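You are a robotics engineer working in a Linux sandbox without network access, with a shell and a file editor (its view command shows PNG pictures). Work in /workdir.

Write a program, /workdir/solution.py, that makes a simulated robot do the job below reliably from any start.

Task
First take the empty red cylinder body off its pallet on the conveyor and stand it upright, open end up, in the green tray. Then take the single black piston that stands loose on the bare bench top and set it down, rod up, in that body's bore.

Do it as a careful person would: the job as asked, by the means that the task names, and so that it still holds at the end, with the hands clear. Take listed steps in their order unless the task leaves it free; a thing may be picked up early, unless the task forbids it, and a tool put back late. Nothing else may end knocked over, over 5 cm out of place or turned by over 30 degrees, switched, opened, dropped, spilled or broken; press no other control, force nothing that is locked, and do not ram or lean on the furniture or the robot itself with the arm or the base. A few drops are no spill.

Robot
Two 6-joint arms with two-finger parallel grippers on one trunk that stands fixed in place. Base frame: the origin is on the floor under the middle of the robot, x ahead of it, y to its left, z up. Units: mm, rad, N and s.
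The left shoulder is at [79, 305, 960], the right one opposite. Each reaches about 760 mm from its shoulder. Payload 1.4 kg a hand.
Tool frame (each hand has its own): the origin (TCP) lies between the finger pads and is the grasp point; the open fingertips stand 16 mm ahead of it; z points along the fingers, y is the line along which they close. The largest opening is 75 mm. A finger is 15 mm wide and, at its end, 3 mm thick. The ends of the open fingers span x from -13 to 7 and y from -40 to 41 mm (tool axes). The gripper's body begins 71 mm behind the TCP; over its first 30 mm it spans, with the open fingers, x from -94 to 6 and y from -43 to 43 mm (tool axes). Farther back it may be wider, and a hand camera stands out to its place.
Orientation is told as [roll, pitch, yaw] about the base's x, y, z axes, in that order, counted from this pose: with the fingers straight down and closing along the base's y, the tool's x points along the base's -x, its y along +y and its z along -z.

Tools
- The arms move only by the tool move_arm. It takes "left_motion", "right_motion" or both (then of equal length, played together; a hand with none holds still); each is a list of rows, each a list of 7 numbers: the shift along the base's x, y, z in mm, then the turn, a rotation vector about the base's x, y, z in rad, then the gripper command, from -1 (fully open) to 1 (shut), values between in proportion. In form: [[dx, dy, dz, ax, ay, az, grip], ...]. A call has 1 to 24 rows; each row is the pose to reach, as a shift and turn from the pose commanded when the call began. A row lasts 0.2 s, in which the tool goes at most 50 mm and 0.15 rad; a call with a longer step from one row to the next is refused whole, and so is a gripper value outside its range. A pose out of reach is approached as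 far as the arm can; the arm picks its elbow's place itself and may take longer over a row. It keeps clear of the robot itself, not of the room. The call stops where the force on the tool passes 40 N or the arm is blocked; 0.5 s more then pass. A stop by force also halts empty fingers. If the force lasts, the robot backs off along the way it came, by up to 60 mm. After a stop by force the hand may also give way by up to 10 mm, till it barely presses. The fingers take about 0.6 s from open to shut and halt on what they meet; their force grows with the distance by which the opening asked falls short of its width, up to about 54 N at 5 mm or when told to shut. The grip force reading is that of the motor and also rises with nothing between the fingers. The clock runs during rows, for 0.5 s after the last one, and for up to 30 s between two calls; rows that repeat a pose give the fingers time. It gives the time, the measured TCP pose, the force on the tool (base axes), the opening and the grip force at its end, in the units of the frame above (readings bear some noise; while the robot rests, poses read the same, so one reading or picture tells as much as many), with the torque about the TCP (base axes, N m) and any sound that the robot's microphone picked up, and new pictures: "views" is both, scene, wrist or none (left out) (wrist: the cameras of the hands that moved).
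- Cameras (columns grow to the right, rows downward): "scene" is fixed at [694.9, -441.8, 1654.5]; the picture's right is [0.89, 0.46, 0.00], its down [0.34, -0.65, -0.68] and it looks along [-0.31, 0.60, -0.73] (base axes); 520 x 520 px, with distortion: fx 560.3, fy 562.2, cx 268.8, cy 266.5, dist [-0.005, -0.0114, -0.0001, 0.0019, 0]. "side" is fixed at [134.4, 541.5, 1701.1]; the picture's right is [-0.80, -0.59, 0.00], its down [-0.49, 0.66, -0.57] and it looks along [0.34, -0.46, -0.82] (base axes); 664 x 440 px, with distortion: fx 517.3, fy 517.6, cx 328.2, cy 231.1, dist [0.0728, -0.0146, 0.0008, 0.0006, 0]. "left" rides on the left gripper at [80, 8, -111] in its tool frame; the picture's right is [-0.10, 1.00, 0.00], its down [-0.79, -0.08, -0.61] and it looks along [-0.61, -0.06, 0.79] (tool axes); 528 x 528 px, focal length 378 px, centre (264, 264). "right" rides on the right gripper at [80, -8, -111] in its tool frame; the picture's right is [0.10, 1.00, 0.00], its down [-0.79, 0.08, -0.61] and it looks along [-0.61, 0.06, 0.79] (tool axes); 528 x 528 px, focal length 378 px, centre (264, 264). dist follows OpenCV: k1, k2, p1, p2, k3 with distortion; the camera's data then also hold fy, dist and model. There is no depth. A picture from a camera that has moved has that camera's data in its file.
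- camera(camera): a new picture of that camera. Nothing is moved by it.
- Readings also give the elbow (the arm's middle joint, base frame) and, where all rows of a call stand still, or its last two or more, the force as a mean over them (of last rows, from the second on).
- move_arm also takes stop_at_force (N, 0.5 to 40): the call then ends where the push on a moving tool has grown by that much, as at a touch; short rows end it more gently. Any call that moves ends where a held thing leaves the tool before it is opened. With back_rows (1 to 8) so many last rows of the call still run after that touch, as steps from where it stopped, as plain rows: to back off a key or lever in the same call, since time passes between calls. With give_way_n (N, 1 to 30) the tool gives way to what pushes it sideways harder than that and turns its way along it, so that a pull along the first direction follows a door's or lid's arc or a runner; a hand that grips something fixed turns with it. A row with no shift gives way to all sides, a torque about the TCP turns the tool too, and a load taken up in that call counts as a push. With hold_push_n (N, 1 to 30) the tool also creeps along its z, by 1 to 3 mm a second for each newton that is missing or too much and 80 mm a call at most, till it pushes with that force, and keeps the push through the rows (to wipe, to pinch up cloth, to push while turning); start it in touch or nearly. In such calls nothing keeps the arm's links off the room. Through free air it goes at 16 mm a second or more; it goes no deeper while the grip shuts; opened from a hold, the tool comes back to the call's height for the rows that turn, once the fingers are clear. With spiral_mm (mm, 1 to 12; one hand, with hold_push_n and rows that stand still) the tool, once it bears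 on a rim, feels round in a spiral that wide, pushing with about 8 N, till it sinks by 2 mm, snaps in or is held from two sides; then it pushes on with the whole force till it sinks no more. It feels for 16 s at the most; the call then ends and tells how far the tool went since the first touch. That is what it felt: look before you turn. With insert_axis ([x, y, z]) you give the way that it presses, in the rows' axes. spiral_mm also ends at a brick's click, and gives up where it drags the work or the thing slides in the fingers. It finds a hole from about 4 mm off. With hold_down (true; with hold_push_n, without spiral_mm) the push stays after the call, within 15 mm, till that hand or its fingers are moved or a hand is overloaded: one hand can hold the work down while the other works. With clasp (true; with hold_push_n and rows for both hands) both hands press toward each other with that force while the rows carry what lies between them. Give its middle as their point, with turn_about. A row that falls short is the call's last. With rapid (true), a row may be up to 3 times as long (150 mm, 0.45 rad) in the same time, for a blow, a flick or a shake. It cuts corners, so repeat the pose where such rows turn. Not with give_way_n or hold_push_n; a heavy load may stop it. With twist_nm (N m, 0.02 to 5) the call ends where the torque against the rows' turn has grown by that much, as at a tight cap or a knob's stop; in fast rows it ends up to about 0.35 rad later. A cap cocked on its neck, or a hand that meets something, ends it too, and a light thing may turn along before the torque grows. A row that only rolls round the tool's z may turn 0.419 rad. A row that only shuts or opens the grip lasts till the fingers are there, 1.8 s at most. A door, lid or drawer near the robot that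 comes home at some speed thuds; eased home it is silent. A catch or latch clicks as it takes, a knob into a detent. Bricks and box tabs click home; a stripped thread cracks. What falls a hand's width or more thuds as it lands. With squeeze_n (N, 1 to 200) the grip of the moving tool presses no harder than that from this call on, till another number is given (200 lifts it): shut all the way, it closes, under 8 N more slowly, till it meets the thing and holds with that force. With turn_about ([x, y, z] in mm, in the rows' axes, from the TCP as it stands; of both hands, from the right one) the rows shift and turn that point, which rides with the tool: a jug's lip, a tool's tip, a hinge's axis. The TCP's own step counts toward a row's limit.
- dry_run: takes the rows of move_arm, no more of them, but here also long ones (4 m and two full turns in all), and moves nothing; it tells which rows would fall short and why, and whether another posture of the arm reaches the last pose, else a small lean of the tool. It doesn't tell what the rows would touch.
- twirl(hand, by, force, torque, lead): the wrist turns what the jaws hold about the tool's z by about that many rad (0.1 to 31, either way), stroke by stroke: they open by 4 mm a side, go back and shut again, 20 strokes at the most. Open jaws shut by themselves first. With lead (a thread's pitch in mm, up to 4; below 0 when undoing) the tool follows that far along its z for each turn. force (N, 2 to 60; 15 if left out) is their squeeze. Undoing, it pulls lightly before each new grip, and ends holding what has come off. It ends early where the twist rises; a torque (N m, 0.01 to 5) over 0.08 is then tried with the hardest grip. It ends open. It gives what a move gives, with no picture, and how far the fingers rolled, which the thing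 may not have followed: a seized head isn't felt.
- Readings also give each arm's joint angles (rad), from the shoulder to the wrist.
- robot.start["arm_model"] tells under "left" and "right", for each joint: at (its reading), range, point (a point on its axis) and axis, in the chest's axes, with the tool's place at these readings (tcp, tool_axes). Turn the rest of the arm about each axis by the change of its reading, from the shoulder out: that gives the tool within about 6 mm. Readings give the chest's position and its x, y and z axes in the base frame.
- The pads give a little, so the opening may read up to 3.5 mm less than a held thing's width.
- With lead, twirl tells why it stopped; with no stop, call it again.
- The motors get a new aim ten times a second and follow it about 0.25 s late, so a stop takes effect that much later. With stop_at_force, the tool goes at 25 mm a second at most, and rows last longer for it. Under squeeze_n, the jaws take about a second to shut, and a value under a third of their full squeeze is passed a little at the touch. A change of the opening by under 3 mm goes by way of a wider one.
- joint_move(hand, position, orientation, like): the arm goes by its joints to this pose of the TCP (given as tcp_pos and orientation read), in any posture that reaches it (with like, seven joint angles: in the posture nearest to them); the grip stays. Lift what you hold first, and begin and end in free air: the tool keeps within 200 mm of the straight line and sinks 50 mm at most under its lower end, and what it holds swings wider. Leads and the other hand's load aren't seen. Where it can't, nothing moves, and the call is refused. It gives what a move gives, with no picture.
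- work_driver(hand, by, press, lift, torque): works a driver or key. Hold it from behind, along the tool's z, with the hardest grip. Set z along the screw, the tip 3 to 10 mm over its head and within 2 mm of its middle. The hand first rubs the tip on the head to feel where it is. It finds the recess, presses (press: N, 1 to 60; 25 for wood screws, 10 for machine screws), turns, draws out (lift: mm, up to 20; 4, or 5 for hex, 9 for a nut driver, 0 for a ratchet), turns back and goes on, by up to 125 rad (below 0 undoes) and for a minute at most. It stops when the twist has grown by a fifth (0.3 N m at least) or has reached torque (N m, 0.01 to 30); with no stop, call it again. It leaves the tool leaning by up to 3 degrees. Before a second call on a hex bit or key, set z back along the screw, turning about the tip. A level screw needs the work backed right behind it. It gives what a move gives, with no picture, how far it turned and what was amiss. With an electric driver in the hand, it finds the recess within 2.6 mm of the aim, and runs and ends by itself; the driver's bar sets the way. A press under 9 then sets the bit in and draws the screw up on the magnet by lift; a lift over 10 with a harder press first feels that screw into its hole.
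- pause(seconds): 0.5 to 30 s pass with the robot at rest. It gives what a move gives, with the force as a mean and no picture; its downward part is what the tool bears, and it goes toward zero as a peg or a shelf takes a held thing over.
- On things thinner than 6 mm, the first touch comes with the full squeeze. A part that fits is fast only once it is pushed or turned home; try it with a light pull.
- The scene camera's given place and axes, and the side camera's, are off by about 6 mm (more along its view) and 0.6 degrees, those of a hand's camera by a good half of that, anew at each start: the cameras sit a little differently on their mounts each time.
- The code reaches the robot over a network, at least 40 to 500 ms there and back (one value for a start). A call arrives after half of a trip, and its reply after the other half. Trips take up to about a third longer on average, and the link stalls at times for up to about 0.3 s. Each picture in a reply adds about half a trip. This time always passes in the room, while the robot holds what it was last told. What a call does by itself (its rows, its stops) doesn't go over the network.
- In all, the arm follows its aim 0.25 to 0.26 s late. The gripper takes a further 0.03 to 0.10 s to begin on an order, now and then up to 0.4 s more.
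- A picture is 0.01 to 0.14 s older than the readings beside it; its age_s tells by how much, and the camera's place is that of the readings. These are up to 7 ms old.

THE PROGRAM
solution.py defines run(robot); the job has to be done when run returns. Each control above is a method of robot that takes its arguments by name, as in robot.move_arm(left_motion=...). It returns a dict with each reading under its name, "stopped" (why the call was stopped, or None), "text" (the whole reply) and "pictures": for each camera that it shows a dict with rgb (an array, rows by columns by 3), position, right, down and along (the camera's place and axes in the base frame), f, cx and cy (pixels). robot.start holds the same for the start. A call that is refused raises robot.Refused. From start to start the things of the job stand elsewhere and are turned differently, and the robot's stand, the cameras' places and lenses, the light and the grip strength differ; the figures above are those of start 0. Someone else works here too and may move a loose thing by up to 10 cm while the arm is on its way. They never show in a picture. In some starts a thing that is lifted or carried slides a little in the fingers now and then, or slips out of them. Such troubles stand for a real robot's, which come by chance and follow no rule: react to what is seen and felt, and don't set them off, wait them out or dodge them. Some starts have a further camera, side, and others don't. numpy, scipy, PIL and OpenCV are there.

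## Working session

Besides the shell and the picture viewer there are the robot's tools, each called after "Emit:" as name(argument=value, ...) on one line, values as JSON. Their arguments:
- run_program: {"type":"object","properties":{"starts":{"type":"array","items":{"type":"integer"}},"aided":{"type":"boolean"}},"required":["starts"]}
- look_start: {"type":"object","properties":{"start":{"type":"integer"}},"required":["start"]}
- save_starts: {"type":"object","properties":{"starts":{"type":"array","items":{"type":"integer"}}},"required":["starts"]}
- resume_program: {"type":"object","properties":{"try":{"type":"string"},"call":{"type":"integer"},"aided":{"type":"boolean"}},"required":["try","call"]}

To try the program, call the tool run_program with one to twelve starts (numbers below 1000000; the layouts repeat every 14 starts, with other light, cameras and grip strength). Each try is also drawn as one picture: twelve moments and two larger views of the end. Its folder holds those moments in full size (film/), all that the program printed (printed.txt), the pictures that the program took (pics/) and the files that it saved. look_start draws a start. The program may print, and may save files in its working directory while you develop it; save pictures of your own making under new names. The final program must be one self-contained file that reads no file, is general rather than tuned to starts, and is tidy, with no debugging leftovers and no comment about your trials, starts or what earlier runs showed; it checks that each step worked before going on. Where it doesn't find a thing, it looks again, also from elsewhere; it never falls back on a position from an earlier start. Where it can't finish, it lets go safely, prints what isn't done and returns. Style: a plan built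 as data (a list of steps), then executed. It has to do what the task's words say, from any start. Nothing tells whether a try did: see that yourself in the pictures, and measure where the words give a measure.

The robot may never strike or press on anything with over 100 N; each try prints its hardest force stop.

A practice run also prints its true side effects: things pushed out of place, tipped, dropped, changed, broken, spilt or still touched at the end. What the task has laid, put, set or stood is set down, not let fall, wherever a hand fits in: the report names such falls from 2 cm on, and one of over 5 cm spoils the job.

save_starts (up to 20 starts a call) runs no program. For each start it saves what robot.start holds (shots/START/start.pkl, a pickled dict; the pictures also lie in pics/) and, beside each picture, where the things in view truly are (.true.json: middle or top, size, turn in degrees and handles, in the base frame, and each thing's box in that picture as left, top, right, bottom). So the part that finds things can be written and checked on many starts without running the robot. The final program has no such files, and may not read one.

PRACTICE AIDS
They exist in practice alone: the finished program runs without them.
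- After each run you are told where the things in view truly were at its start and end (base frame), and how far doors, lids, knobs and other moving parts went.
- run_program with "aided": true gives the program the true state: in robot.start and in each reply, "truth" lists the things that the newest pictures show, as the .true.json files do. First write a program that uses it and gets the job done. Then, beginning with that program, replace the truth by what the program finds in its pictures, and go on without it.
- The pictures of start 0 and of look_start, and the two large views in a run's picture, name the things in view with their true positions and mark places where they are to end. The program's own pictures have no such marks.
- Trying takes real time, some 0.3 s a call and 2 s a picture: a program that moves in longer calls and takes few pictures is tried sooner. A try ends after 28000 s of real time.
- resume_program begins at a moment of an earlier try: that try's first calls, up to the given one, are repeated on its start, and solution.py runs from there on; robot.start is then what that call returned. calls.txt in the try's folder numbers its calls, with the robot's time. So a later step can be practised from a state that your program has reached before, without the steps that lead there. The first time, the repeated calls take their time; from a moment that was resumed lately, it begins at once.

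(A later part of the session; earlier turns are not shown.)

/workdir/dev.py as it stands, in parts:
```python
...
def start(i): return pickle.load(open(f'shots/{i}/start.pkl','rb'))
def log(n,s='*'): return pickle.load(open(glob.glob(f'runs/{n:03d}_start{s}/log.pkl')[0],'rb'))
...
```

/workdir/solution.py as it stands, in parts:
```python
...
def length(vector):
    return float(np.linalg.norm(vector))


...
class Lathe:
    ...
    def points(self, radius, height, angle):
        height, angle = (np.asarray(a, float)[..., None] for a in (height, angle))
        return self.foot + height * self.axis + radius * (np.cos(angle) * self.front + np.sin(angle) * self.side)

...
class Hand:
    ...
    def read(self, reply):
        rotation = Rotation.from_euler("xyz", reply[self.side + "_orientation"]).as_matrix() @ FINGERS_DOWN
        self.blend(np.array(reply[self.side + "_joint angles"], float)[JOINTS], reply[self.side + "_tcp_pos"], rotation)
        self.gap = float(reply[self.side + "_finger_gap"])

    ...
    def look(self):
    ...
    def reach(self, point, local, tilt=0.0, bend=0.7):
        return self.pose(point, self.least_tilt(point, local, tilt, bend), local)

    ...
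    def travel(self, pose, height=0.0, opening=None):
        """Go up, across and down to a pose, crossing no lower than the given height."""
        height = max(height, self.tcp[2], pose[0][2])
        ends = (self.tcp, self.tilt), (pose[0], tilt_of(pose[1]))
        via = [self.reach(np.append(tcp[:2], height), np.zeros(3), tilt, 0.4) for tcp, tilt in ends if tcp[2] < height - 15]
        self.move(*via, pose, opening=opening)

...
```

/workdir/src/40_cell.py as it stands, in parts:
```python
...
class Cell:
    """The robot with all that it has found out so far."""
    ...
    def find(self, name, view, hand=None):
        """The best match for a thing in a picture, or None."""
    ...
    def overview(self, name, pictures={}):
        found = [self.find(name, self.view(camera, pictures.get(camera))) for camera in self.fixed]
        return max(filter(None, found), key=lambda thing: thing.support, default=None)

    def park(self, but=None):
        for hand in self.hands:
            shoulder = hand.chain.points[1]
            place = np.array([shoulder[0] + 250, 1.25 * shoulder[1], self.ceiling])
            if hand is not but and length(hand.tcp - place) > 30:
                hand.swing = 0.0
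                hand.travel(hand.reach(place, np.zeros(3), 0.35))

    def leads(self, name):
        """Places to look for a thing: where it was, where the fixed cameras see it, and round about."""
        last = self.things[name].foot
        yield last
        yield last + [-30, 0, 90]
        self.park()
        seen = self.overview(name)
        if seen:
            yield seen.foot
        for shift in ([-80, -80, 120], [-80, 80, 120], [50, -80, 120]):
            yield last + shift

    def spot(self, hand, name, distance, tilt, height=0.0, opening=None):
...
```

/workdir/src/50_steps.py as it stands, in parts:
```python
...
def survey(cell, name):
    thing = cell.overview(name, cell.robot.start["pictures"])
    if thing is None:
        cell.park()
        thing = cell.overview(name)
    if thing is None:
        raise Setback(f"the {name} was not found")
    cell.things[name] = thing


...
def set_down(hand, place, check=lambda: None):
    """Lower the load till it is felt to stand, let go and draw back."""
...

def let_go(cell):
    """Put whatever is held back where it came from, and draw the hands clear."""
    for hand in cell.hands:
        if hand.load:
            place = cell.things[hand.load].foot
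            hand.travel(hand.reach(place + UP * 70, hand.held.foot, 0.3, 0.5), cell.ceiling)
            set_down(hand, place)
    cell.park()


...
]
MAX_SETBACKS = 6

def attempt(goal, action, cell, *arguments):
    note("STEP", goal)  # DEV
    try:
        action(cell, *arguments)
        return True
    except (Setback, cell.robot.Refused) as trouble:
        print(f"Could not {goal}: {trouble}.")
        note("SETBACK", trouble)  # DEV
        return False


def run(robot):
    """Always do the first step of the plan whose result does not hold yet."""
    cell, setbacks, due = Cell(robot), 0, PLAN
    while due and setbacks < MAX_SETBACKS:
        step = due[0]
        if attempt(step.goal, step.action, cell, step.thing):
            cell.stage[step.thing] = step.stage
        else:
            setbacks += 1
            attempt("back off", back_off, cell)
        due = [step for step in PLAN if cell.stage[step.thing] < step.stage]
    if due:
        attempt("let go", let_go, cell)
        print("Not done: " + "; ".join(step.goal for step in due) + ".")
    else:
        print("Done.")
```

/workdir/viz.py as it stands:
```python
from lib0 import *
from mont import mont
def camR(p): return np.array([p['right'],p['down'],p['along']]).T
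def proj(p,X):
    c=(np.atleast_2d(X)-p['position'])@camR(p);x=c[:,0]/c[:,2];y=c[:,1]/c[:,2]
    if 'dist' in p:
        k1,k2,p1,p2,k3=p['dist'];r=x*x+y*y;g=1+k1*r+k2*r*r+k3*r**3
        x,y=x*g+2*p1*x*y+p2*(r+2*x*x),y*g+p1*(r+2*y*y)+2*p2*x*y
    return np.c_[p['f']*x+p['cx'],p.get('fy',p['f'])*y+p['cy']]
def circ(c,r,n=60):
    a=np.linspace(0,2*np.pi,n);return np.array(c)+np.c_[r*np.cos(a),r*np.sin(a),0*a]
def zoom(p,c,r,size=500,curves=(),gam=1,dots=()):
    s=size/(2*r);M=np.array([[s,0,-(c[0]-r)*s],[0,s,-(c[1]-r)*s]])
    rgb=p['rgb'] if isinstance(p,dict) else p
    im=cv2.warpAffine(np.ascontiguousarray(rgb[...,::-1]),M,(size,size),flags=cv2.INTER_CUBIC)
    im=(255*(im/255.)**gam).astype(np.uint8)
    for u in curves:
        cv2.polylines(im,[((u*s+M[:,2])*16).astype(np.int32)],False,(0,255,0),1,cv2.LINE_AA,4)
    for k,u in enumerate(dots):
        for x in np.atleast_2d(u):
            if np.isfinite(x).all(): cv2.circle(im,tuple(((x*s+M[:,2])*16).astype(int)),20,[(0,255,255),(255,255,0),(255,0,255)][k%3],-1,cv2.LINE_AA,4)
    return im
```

```bash
cd /workdir && cat src/30_hand.py; ls runs | tail -15; ls runs/013_start200; cat runs/013_start200/printed.txt
```

```text
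class Setback(Exception):
    """A step did not work out."""


JOINTS = [0, 1, 3, 4, 5, 6]
ELBOW = 2
FRICTION_LAG = np.array([0.004, 0.011, 0.009, 0.006, 0.005, 0.007])
WRIST_TO_TCP = np.array([0.0, 0.0, 220.0])
FULL_GAP = 75.0
MAX_ROWS = 24


def tilt_of(rotation):
    return float(np.arctan2(-rotation[2, 0], -rotation[2, 2]))


class Chain:
    """An arm's kinematics, from the model that the robot gives."""

    def __init__(self, model, chest):
        self.at, self.range, self.points, self.axes = (np.array(model[key], float)[JOINTS]
                                                       for key in ("at", "range", "point", "axis"))
        self.points = self.points + chest
        self.axes = unit(self.axes)
        self.tcp = np.array(model["tcp"]) + chest
        self.tool = turn(turn_vector(np.array(model["tool_axes"]).T))

    def forward(self, angles):
        rotation, shift, points, axes = np.eye(3), np.zeros(3), [], []
        for point, axis, change in zip(self.points, self.axes, angles - self.at):
            points.append(rotation @ point + shift)
            axes.append(rotation @ axis)
            rotation = rotation @ turn(axis * change)
            shift = points[-1] - rotation @ point
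        tcp = rotation @ self.tcp + shift
        return tcp, rotation @ self.tool, np.hstack([np.cross(axes, tcp - np.array(points)), axes]).T

    def inverse(self, tcp, rotation, angles):
        """The joint angles for a pose, or None where it is out of reach."""
        weight = np.array([1, 1, 1, 200, 200, 200.0])
        for _ in range(25):
            now, now_rotation, slope = self.forward(angles)
            miss = np.append(tcp - now, turn_vector(rotation @ now_rotation.T)) * weight
            if length(miss) < 0.01:
                return angles
            slope = slope * weight[:, None]
            step = np.linalg.solve(slope.T @ slope + 4 * np.eye(6), slope.T @ miss)
            angles = np.clip(angles + step / max(1.0, 2 * np.abs(step).max()), *(self.range + [0.04, -0.04]).T)
            angles[ELBOW] = max(angles[ELBOW], 0.33)
        return None


class Hand:
    """One arm, with what the pictures have taught about its camera, its lean and its friction."""

    def __init__(self, cell, side):
        self.cell, self.side = cell, side
        start = cell.robot.start
        self.chain = Chain(start["arm_model"][side], np.array(start["chest position"], float))
        self.skew, self.skew_doubt, self.shift = np.zeros(3), np.eye(3) * 0.05 ** 2, np.zeros(3)
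        self.lag = {1: FRICTION_LAG.copy(), -1: -FRICTION_LAG}
        self.opening, self.swing, self.load, self.held = FULL_GAP, 0.0, None, None
        self.read(start)
        self.aim = self.angles
        self.picture = start["pictures"][side]
        given = cell.view(side, self.picture)
        self.given_mount = (given.origin - self.tcp) @ self.rotation, turn(turn_vector(self.rotation.T @ given.axes))
        self.eye, self.eye_axes = self.given_mount
        self.calibrated = False
        self.look()

    def read(self, reply):
        rotation = Rotation.from_euler("xyz", reply[self.side + "_orientation"]).as_matrix() @ FINGERS_DOWN
        self.blend(np.array(reply[self.side + "_joint angles"], float)[JOINTS], reply[self.side + "_tcp_pos"], rotation)
        self.gap = float(reply[self.side + "_finger_gap"])

    def blend(self, angles, read_tcp, read_rotation):
        """Refine coarse joint angles by the finer reading of the tool's pose."""
        tcp, rotation, slope = self.chain.forward(angles)
        weight = np.array([0.008, 0.008, 0.008, 1, 1, 1])
        miss = np.append(read_tcp - tcp, turn_vector(read_rotation @ rotation.T)) * weight
        slope = slope * weight[:, None]
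        self.angles = angles + np.linalg.solve(slope.T @ slope + np.eye(6), slope.T @ miss)
        self.read_tcp, self.read_rotation, _ = self.chain.forward(self.angles)

    @property
    def rotation(self):
        return self.read_rotation @ turn(self.skew)

    @property
    def tcp(self):
        return self.read_tcp + (self.rotation - self.read_rotation) @ WRIST_TO_TCP + self.shift

    def place(self, local):
        return self.tcp + local @ self.rotation.T

    def to_local(self, thing):
        return thing._replace(foot=(thing.foot - self.tcp) @ self.rotation, axes=self.rotation.T @ thing.axes)

    def to_base(self, thing):
        return thing._replace(foot=self.place(thing.foot), axes=self.rotation @ thing.axes)

    def look(self):
        stale = self.picture is None
        if stale:
            self.picture = self.cell.robot.camera(camera=self.side)["pictures"][self.side]
        view = self.cell.view(self.side, self.picture)
        if stale:
            rotation = view.axes @ self.given_mount[1].T
            self.blend(self.angles, view.origin - rotation @ self.given_mount[0], rotation)
        if not self.calibrated and self.gap > 60:
            self.calibrate(view)
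        view.origin, view.axes = self.place(self.eye), self.rotation @ self.eye_axes
        return view

    def calibrate(self, view):
        """Find how the camera sits on its mount from the outline of the open fingers."""
        bright = smooth(view.grey)
        edges = []
        for side in (-1, 1):
            corners = (FINGER_OUTLINE + [0, self.gap / 2, 0]) * [1, side, 1]
            edges += [np.linspace(a, b, count + 2)[1:-1][::side]
                      for a, b, count in zip(corners, corners[1:], (14, 14, 3, 5, 20))]
        fit = fit_outline(lambda x: [Curve(view.pixels((edge - self.eye - x[:3]) @ self.eye_axes @ turn(x[3:])), bright)
                                     for edge in edges], np.zeros(6), [3, 3, 3, 0.006, 0.006, 0.006], [30, 25, 15, 8, 4, 2])
        note(self.side, "mount", fit.x, fit.support)  # DEV
        if fit.support > 0.7:
            self.eye, self.eye_axes, self.calibrated = self.eye + fit.x[:3], self.eye_axes @ turn(fit.x[3:]), True

    def level_by(self, thing, doubt):
        """Learn the hand's true lean from a thing that stands level, and give that thing anew."""
        local, tcp, slope = self.to_local(thing), self.tcp, self.rotation[:2]
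        gain = self.skew_doubt @ slope.T @ np.linalg.inv(slope @ self.skew_doubt @ slope.T + np.eye(2) * doubt ** 2)
        self.skew = self.skew + gain @ np.cross(thing.axes[:, 2], UP)[:2]
        self.skew_doubt = (np.eye(3) - gain @ slope) @ self.skew_doubt
        self.shift = self.shift + tcp - self.tcp
        note(self.side, "level", np.degrees(thing.axes[:2, 2]), "skew", np.degrees(self.skew), "foot", self.place(local.foot), thing.support)  # DEV
        return self.to_base(local)

    def finger_hulls(self, view):
        corners = np.vstack([FINGER_OUTLINE, [[6.3, 30, -60], [6.3, 0, -60], [-60, 0, -60]]]) + [0, self.gap / 2, 0]
        parts = corners[1:6], corners[[0, 1, 5, 6, 7, 8]]
        return [hull(view.project(self.place(part * [1, side, 1]))) for side in (-1, 1) for part in parts]

    def hulls(self, view):
        """What the fingers and their load cover in the hand's picture."""
        if self.load is None:
            return self.finger_hulls(view)
        held = self.to_base(self.held)
        body_hulls = [Lathe(view, held.foot, held.axes).hull(BODY_RADIUS, 0.0, BODY_HEIGHT)]
        return self.finger_hulls(view) + (body_hulls if self.load == "body" else piston_hulls(view, held))

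    def outward(self, point):
        """The way that the hand faces at a place: away from its shoulder, but for its swing."""
        return turn(UP * self.swing) @ unit((point - self.chain.points[0]) * [1, 1, 0])

    def pose(self, point, tilt, local):
        """The pose that brings a point of the tool to a place, with the fingers tilted outward."""
        outward = self.outward(point)
        rotation = turn(UP * np.arctan2(outward[1], outward[0])) @ turn([0, -tilt, 0]) @ FINGERS_DOWN
        return point - rotation @ local, rotation

    def solve(self, pose, angles):
        rotation = pose[1] @ turn(-self.skew)
        return self.chain.inverse(pose[0] - (pose[1] - rotation) @ WRIST_TO_TCP - self.shift, rotation, angles)

    def least_tilt(self, point, local, tilt=0.0, bend=0.7):
        """The least tilt, from the given one on, that reaches a place with the elbow bent so far."""
        for tilt in np.arange(tilt, 1.5, 0.02):
            angles = self.solve(self.pose(point, tilt, local), self.chain.at)
            if angles is not None and angles[ELBOW] >= bend and angles[ELBOW + 1] < 1.42:
                return tilt
        raise Setback(f"a place is out of the {self.side} arm's reach")

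    def working_tilt(self, point, local, least, most):
        """A tilt for fine work: a bent elbow is steadier, but much tilt brings the camera low."""
        stretched = self.least_tilt(point, local, least, 0.55)
        return stretched if stretched > most else min(self.least_tilt(point, local, stretched, 0.85), most)

    def reach(self, point, local, tilt=0.0, bend=0.7):
        return self.pose(point, self.least_tilt(point, local, tilt, bend), local)

    @property
    def tilt(self):
        return tilt_of(self.rotation)

    def track(self, poses, stride):
        """Joint angles, row by row, along straight lines through the poses."""
        track, tcp, rotation = [self.angles], self.tcp, self.rotation
        for pose in poses:
            shift, swing = pose[0] - tcp, turn_vector(pose[1] @ rotation.T)
            end = self.solve(pose, track[-1])
            if end is None:
                raise Setback(f"a pose is out of the {self.side} arm's reach")
            count = int(max(length(shift), 330 * length(swing)) / stride) + 1
            for k in range(1, count + 1):
                angles = self.solve((tcp + shift * k / count, turn(swing * k / count) @ rotation), track[-1])
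                track.append(track[-1] + (end - track[-1]) / (count + 1 - k) if angles is None else angles)
            tcp, rotation = pose
        return track

    def move(self, *poses, stride=25.0, opening=None, free=True):
        """Go through the poses, each joint led by its friction; free moves refine that lead."""
        self.opening = self.opening if opening is None else opening
        track = self.track(poses, stride)
        lag, way, turning, aims = self.aim - self.angles, np.zeros(6), self.angles, []
        for angles in track[1:]:
            moving = (np.abs(angles - turning) > 0.0006) | (way * (angles - turning) > 0)
            way = np.where(moving, np.sign(angles - turning), way)
            turning = np.where(moving, angles, turning)
            lag = np.select([way > 0, way < 0], [self.lag[1], self.lag[-1]], lag)
            aims.append(angles + lag)
        self.skew_doubt = self.skew_doubt + np.eye(3) * (0.02 * length(track[-1] - track[0]) + 0.002) ** 2
        self.play(aims + aims[-1:])
        note(self.side, "move", poses[-1][0], "tilt %.0f" % np.degrees(self.tilt), "err", self.tcp - poses[-1][0], np.round(1000 * (self.aim - self.angles)), way, "gap", self.gap)  # DEV
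        if free and self.angles[ELBOW] > 0.8:
            for sign in (1, -1):
                felt = np.clip(self.aim - self.angles, (sign - 2) * FRICTION_LAG, (sign + 2) * FRICTION_LAG)
                self.lag[sign] = self.lag[sign] + 0.4 * (way == sign) * (felt - self.lag[sign])

    def travel(self, pose, height=0.0, opening=None):
        """Go up, across and down to a pose, crossing no lower than the given height."""
        height = max(height, self.tcp[2], pose[0][2])
        ends = (self.tcp, self.tilt), (pose[0], tilt_of(pose[1]))
        via = [self.reach(np.append(tcp[:2], height), np.zeros(3), tilt, 0.4) for tcp, tilt in ends if tcp[2] < height - 15]
        self.move(*via, pose, opening=opening)

    def rise(self, height, stride=10.0):
        self.move(self.reach(self.tcp + UP * height, np.zeros(3), self.tilt, 0.36), stride=stride)

    def grip(self, *openings):
        """Work the fingers, with the joints' lead taken off so that they do not creep."""
        self.opening = openings[-1]
        self.play([self.angles + (self.lag[1] + self.lag[-1]) / 2] * (len(openings) + 1), [*openings, self.opening])

    def play(self, aims, openings=None):
        openings = openings or [self.opening] * len(aims)
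        rows, last = [], self.aim
        for aim, opening in zip(aims, openings):
            (tcp, rotation, _), (last_tcp, last_rotation, _) = self.chain.forward(aim), self.chain.forward(last)
            count = int(max(length(tcp - last_tcp) / 46, length(turn_vector(rotation @ last_rotation.T)) / 0.14)) + 1
            rows += [(part, opening) for part in np.linspace(last, aim, count + 1)[1:]]
            last = aim
        for first in range(0, len(rows), MAX_ROWS):
            base_tcp, base_rotation, _ = self.chain.forward(self.aim)
            motion = []
            for aim, opening in rows[first:first + MAX_ROWS]:
                tcp, rotation, _ = self.chain.forward(aim)
                motion.append([*map(float, tcp - base_tcp), *map(float, turn_vector(rotation @ base_rotation.T)),
                               float(1 - 2 * opening / FULL_GAP)])
            reply = self.cell.robot.move_arm(**{self.side + "_motion": motion})
            self.picture, self.aim = None, aim
            self.read(reply)
            if reply["stopped"]:
                self.aim = self.angles
                raise Setback(f"the {self.side} arm stopped: {reply['stopped']}")
012_start109
012_start110
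012_start13
013_start100
013_start105
013_start200
013_start201
013_start202
013_start203
013_start204
013_start205
013_start206
013_start207
013_start208
013_start210
calls.txt
film
film.png
log.pkl
notes.txt
pics
printed.txt
solution.py
Done.
```

View /workdir/runs/013_start200/film.png

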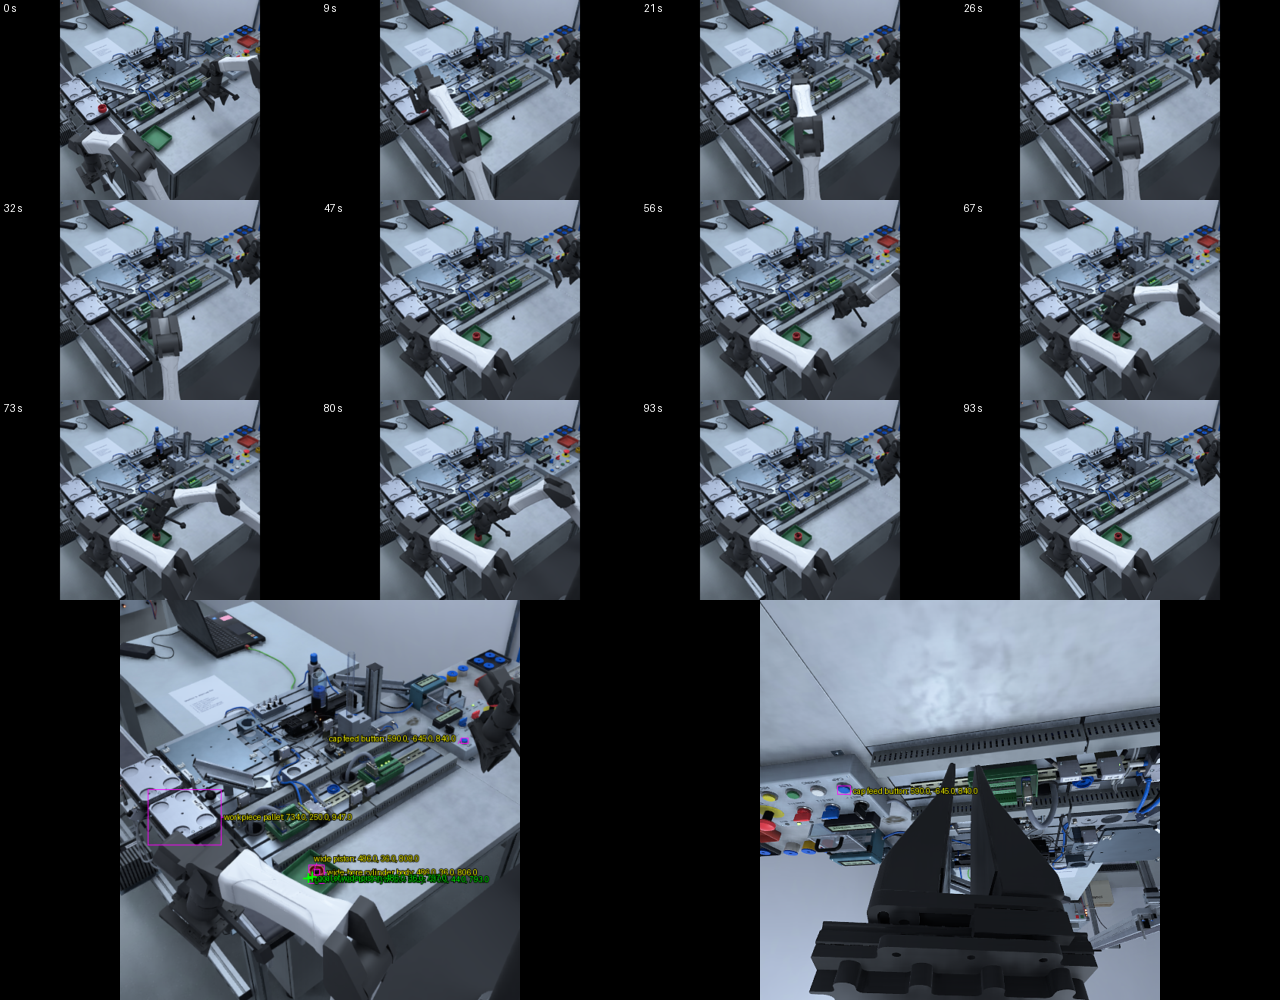

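```bash
cd /workdir && cat dev.py; cat rs.py; python3 - <<'E'
import pickle,glob
n=0;m=[]
for i in range(60):
    s=pickle.load(open(f'shots/{i}/start.pkl','rb'))
    if 'side' not in s['pictures']: m.append(i)
print('no side',m)
for d in sorted(glob.glob('runs/01[0-3]*')):
    L=pickle.load(open(d+'/log.pkl','rb'))
    print(d[5:], 'side' in L[0]['rep']['pictures'], len(L), round(L[-1]['rep']['time']), end=' | ')
E
```

```text
import glob,json,pickle,sys,time
from viz import *
for f in sorted(glob.glob('src/[1-8]*.py')): exec(compile(open(f).read(),f,'exec'))
def start(i): return pickle.load(open(f'shots/{i}/start.pkl','rb'))
def log(n,s='*'): return pickle.load(open(glob.glob(f'runs/{n:03d}_start{s}/log.pkl')[0],'rb'))
def note(*a): pass
np.set_printoptions(precision=1,suppress=True,linewidth=200)
def showfit(v,r,size=500,gam=.8):
    a,b=fit_outline.last[:2]
    return zoom(v.rgb.clip(0,255).astype(np.uint8),(a.max(0)+a.min(0))/2,r,size,dots=[a,b],gam=gam)
def hv(L,k):
    e=L[k];h=e['k']['camera'];v=View(e['rep']['pictures'][h],white_gains(L[0]['rep']['pictures'][h]))
    if h in e['state']:
        s=e['state'][h];v.origin=s['tcp']+s['rot']@s['eye'];v.axes=s['rot']@s['eye_axes'];v.s=s
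    v.u8=v.rgb.clip(0,255).astype(np.uint8)
    return v
def fh(v):
    s=v.s;corners = np.vstack([FINGER_OUTLINE, [[6.3, 30, -60], [6.3, 0, -60], [-60, 0, -60]]]) + [0, s['gap'] / 2, 0]
    parts = corners[1:6], corners[[0, 1, 5, 6, 7, 8]]
    return [hull(v.project(s['tcp']+(part * [1, side, 1])@s['rot'].T)) for side in (-1, 1) for part in parts]
import sys,glob,re,numpy as np,pickle
np.set_printoptions(precision=1,suppress=True,linewidth=220)
def nums(s): return [float(x) for x in re.findall(r'-?\d+\.?\d*',s)]
for d in sorted(sum((glob.glob(f'runs/{int(a):03d}_*') for a in sys.argv[1:]),[])):
    N=open(d+'/notes.txt').read().split('\n')
    held=[nums(l) for l in N if ' held ' in l]
    ch=' '.join(f"{0.88*h[7]+0.47*h[9]:.0f}/{-0.47*h[7]+0.88*h[9]:.0f}" for h in held).replace('-0','0')
    rel=[nums(l) for l in N if ' REL ' in l]
    r0=[np.array(r[4:7]) for r in rel if r[3]==0]; r1=[np.array(r[4:7]) for r in rel[-1:]]+[nums(l)[-1] for l in N if ' depth ' in l]
    fol=[nums(l)[-1] for l in N if ' follow ' in l]
    rod=[nums(l)[1:] for l in N if ' rod ' in l]
    miss=sum(' miss ' in l for l in N)
    ov=[nums(l)[-1] for l in N if 'overlap' in l]
    print(d[5:],'held',ch,'|',*r0,*r1,'| fol',min(fol,default=0),'hs',min([h[6] for h in held],default=0),'ov',min(ov,default=0),'rod',*np.round(rod),'n',miss,len(rel),'sw',*[nums(l)[2] for l in N if 'approach' in l and nums(l)[2]])
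no side []
010_start0 True 69 130 | 010_start1 True 76 120 | 010_start4 True 75 119 | 010_start5 True 81 106 | 011_start10 True 67 111 | 011_start11 True 65 96 | 011_start12 True 69 99 | 011_start3 True 68 99 | 011_start6 True 81 114 | 011_start7 True 67 92 | 011_start8 True 73 110 | 011_start9 True 87 127 | 012_start100 True 84 111 | 012_start101 True 66 96 | 012_start102 True 68 89 | 012_start103 True 66 90 | 012_start104 True 76 134 | 012_start105 True 100 140 | 012_start106 True 65 108 | 012_start107 True 71 116 | 012_start108 True 74 118 | 012_start109 True 78 111 | 012_start110 True 65 87 | 012_start13 True 77 113 | 013_start100 True 65 89 | 013_start105 True 73 100 | 013_start200 True 67 93 | 013_start201 True 67 110 | 013_start202 True 83 115 | 013_start203 True 65 106 | 013_start204 True 65 96 | 013_start205 True 63 85 | 013_start206 True 69 92 | 013_start207 True 67 104 | 013_start208 True 79 111 | 013_start210 True 80 106 | 
```

```bash
cd /workdir && cat a9.py && time python3 a9.py 2>&1 | tail -30
```

```text
from dev import *
from multiprocessing import Pool
np.set_printoptions(precision=0,suppress=True,linewidth=200)
def truth(i):
    T={}
    for f in glob.glob(f'shots/{i}/pics/*.true.json'):
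        for t in json.load(open(f))['things']: T[t['name']]=t
    return T
def job(i):
    S=start(i);T=truth(i);out=[]
    tr=np.array(T['good tray']['top']);pi=np.array(T['wide piston']['centre']);bo=np.array(T['wide-bore cylinder body']['centre'])
    for c in ('scene','side'):
        v=View(S['pictures'][c])
        for kind,found,t in (('piston',find_pistons(v,795),pi),):
            for f in found:
                sh=min(np.hypot(f.foot[0]-60,f.foot[1]-s) for s in (300,-300))
                out.append((kind,length(f.foot-t)<70,f.support,sh,length((f.foot-tr)[:2]),*f.foot,i,c))
    return out
if __name__=='__main__':
    R=sum(Pool(2).map(job,range(60)),[])
    pickle.dump(R,open('v/cands.pkl','wb'))
    for kind,th in (('piston',.75),):
        t=np.array([r[2:8] for r in R if r[0]==kind and r[1] and r[2]>th]);t[:,0]*=100
        print(kind,'true',len(t),t.min(0),t.max(0))
        for r in R:
            if r[0]==kind and not r[1] and r[2]>th and r[3]<800 and r[4]<450 and r[5]>200: print('  false',np.array(r[2:8])*[100,1,1,1,1,1],r[8:])
piston true 120 [  95.  308.   92.  359. -316.  794.] [100. 665. 317. 683. -33. 795.]
  false [ 77. 615. 264. 622. -51. 795.] (8, 'scene')
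  false [ 78. 637. 300. 691. 218. 796.] (14, 'side')
  false [  79.  261.  324.  268. -457.  795.] (19, 'scene')
  false [  79.  568.  283.  627. -327.  795.] (19, 'side')
  false [ 75. 748. 395. 753.  18. 795.] (25, 'scene')
  false [  76.  562.  264.  611. -188.  795.] (32, 'side')
  false [  79.  557.  204.  608. -204.  795.] (34, 'side')
  false [ 77. 776. 373. 807.  91. 795.] (37, 'scene')
  false [  77.  561.  296.  619. -348.  795.] (40, 'side')
  false [  79.  244.  331.  249. -455.  795.] (45, 'scene')
  false [  80.  551.  291.  609. -349.  795.] (54, 'side')
  false [  76.  551.  316.  610. -320.  795.] (55, 'side')
real	1m38.871s
user	3m5.953s
sys	0m0.680s
```

```bash
cd /workdir && for s in 105 202 208 210; do echo == $s; grep -E "SETBACK|STEP|approach" runs/013_start$s/notes.txt | tail -8 | cut -c1-120; done; grep -E "REL|depth" runs/013_start202/notes.txt runs/013_start200/notes.txt | cut -d: -f2
```

```text
== 105
31 approach [0.0, 0.0, 0.61]
33 SETBACK the piston is no longer where it was
33 STEP back off
34 STEP take the piston
38 approach [0.0, 0.0, 0.53]
47 STEP set the piston into the bore
69 STEP see the piston stand in the bore
71 STEP draw the hands clear
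== 202
31 approach [0.3, 0.3, 0.53]
33 SETBACK the piston is no longer where it was
33 STEP back off
34 STEP take the piston
38 approach [0.0, 0.0, 0.53]
47 STEP set the piston into the bore
79 STEP see the piston stand in the bore
81 STEP draw the hands clear
== 208
33 approach [0.0, 0.0, 0.53]
35 SETBACK the piston is no longer where it was
35 STEP back off
36 STEP take the piston
40 approach [0.0, 0.0, 0.53]
49 STEP set the piston into the bore
75 STEP see the piston stand in the bore
77 STEP draw the hands clear
== 210
32 approach [0.0, 0.0, 0.78]
34 SETBACK the piston is no longer where it was
34 STEP back off
35 STEP take the piston
39 approach [0.0, 0.0, 0.75]
50 STEP set the piston into the bore
76 STEP see the piston stand in the bore
78 STEP draw the hands clear
51 REL [-5, 0, 30] [-6.1  0.8 30.5] drag [ 1.  -1.9  0.7]
53 REL [-8, 0, 10] [-9.8  0.9  8.4] drag [-0.  -1.5  0.2]
55 REL [-4.0, 0.0, 5.0] [-1.   0.9  5.9] drag [-0.2 -1.   0.6]
57 REL [-8, 0, 10] [-12.1  -0.3   4.1] drag [-0.4  0.3  0.7]
59 REL [-4.0, 0.0, 5.0] [ 0.2 -0.1  5.4] drag [-0.1 -0.7 -0.5]
61 REL [-8, 0, 10] [-10.   -0.3   6. ] drag [0.1 1.  0.8]
63 REL [-4.0, 0.0, 5.0] [-0.9  0.   7.2] drag [-0.3  0.4 -1.1]
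65 REL [-8, 0, 10] [-10.   -0.1   7.2] drag [0.4 0.6 1.2]
67 REL [-4.0, 0.0, 5.0] [-4.6 -0.5  6.6] drag [-0.2  0.1 -1.5]
69 REL [1, 0, 0] [ 0.7 -0.3 -0.3] drag [-0.3  0.   0.6]
71 REL [2.0, 0.0, -6.0] [ 0.5  0.1 -4.9] drag [ 2.1 -0.5 -0.1]
73 REL [1, 0, -9] [ 0.1  0.1 -9.1] drag [-0.  -0.2  0.4]
75 REL [0.0, 0.0, -7.0] [ 0.9  0.3 -5.4] drag [ 0.2 -0.   0.8]
75 depth 6.52
45 REL [-5, 0, 30] [-2.8  3.7 29.4] drag [-0.3 -3.9  1.4]
47 REL [-8, 0, 10] [-9.   0.7  1.4] drag [-0.4  0.3  1.3]
49 REL [-4.0, 0.0, 5.0] [-0.9  0.5  7.6] drag [ 0.1 -0.5 -0.9]
51 REL [-8, 0, 10] [-9.8 -0.7  6.5] drag [ 1.1  0.6 -0.5]
53 REL [-4.0, 0.0, 5.0] [-1.2 -0.4  4. ] drag [-0.6 -0.2  0.6]
55 REL [1, 0, 0] [ 0.4 -1.2  0.5] drag [-1.   2.1  0.3]
57 REL [2.0, 0.0, -6.0] [ 3.3  0.5 -5.9] drag [-0.4 -0.   0.4]
59 REL [0.0, 0.0, -6.0] [ 3.7  0.8 -3.7] drag [-5.  -1.6 -1.2]
59 depth 4.55
```

```bash
cd /workdir && cp -r src src_013 && python3 - <<'E'
import re
p='src/40_cell.py';s=open(p).read()
s=s.replace('''    def leads(self, name):
        """Places to look for a thing: where it was, where the fixed cameras see it, and round about."""
        last = self.things[name].foot
        yield last
        yield last + [-30, 0, 90]
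        self.park()
        seen = self.overview(name)
        if seen:
            yield seen.foot
        for shift in ([-80, -80, 120], [-80, 80, 120], [50, -80, 120]):
            yield last + shift
''','''    def search(self, name):
        """Look for a thing with the arms out of the way, then with each hand's camera from several places."""
        self.park()
        thing = self.overview(name)
        for hand in self.hands:
            for ahead, across in ((250, 1.0), (250, 0.2), (450, 0.2), (450, 1.0)):
                if thing is None:
                    self.park(but=hand)
                    self.hover(hand, ahead, across)
                    thing = self.find(name, hand.look(), hand)
        self.park()
        return thing

    def leads(self, name):
        """Places to look for a thing: where it was, from near and far, where a search shows it, and round about."""
        last = self.things[name].foot
        yield last
        yield last + [-30, 0, 90]
        seen = self.search(name)
        if seen:
            yield seen.foot
        for shift in ([-80, -80, 120], [-80, 80, 120], [50, -80, 120]):
            yield last + shift
''')
s=s.replace('''    def park(self, but=None):
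        for hand in self.hands:
            shoulder = hand.chain.points[1]
            place = np.array([shoulder[0] + 250, 1.25 * shoulder[1], self.ceiling])
            if hand is not but and length(hand.tcp - place) > 30:
                hand.swing = 0.0
                hand.travel(hand.reach(place, np.zeros(3), 0.35))
''','''    def hover(self, hand, ahead, across, tilt=0.0):
        """Take a hand high over the bench, so far ahead of its shoulder and to a share of that shoulder's offset."""
        shoulder = hand.chain.points[1]
        place = np.array([shoulder[0] + ahead, shoulder[1] * across, self.ceiling])
        if length(hand.tcp - place) > 30:
            hand.swing = 0.0
            hand.travel(hand.reach(place, np.zeros(3), tilt))

    def park(self, but=None):
        for hand in self.hands:
            if hand is not but:
                self.hover(hand, 250, 1.25, 0.35)
''')
open(p,'w').write(s)
p='src/50_steps.py';s=open(p).read()
s=s.replace('''    thing = cell.overview(name, cell.robot.start["pictures"])
    if thing is None:
        cell.park()
        thing = cell.overview(name)
    if thing is None:
''','''    thing = cell.overview(name, cell.robot.start["pictures"]) or cell.search(name)
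    if thing is None:
''')
s=s.replace('''def let_go(cell):
    """Put whatever is held back where it came from, and draw the hands clear."""
''','''def put_back(cell):
    """Put whatever is held back where it came from."""
''')
s=s.replace('''            set_down(hand, place)
    cell.park()
''','''            set_down(hand, place)
''')
s=s.replace('''        attempt("let go", let_go, cell)
''','''        attempt("put back what is held", put_back, cell)
        attempt("draw the hands clear", Cell.park, cell)
''')
s=s.replace("MAX_SETBACKS = 6","MAX_SETBACKS = 10")
s=s.replace("except (Setback, cell.robot.Refused) as trouble","except (Setback, cell.robot.Refused, ValueError, cv2.error) as trouble")
open(p,'w').write(s)
E
cat > devtail.py <<'E'

import pickle
np.set_printoptions(precision=1, suppress=True, linewidth=200)
LOG=[]
NOTES=open("notes.txt","w",buffering=1)
def note(*a): print(len(LOG)-1,*[round(float(x),2) if isinstance(x,float) else x for x in a],file=NOTES)
class Spy:
    def __init__(s,r): s.r=r;s.start=r.start;s.Refused=r.Refused;LOG.append(dict(rep=r.start));s.cell=None
    def __getattr__(s,n):
        def f(**k):
            rep=getattr(s.r,n)(**k)
            st={h.side:dict(tcp=h.tcp,rot=h.rotation,eye=h.eye,eye_axes=h.eye_axes,gap=h.gap,skew=h.skew) for h in (s.cell.left,s.cell.right)} if s.cell else None
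            LOG.append(dict(name=n,k=k,rep=rep,state=st))
            if rep['stopped']: note('STOP',rep['stopped'])
            for l in rep['text'].split('\n'):
                if 'sound' in l or 'hear' in l: note('SOUND',l)
            return rep
        return f
_init=Cell.__init__
def _i(self,robot):
    _init(self,robot);robot.cell=self
    if 'noside' in FLAGS: self.fixed=['scene']
    if 'nofixed' in FLAGS: self.fixed=[]
Cell.__init__=_i
_run=run
def run(robot):
    try: _run(Spy(robot))
    finally: pickle.dump(LOG,open('log.pkl','wb'))
E
cat > build.sh <<'E'
cd /workdir && (cat src/[1-8]*.py devtail.py; echo "FLAGS='$*'.split()"; [ -f hook_$1.py ] && cat hook_$1.py; true) > solution.py && python3 -m py_compile solution.py
E
sh build.sh noside; df -h /workdir | tail -1; du -sh runs
```

```text
/dev/vda        252G  3.6G   78G   5% /
1.9G	runs
```

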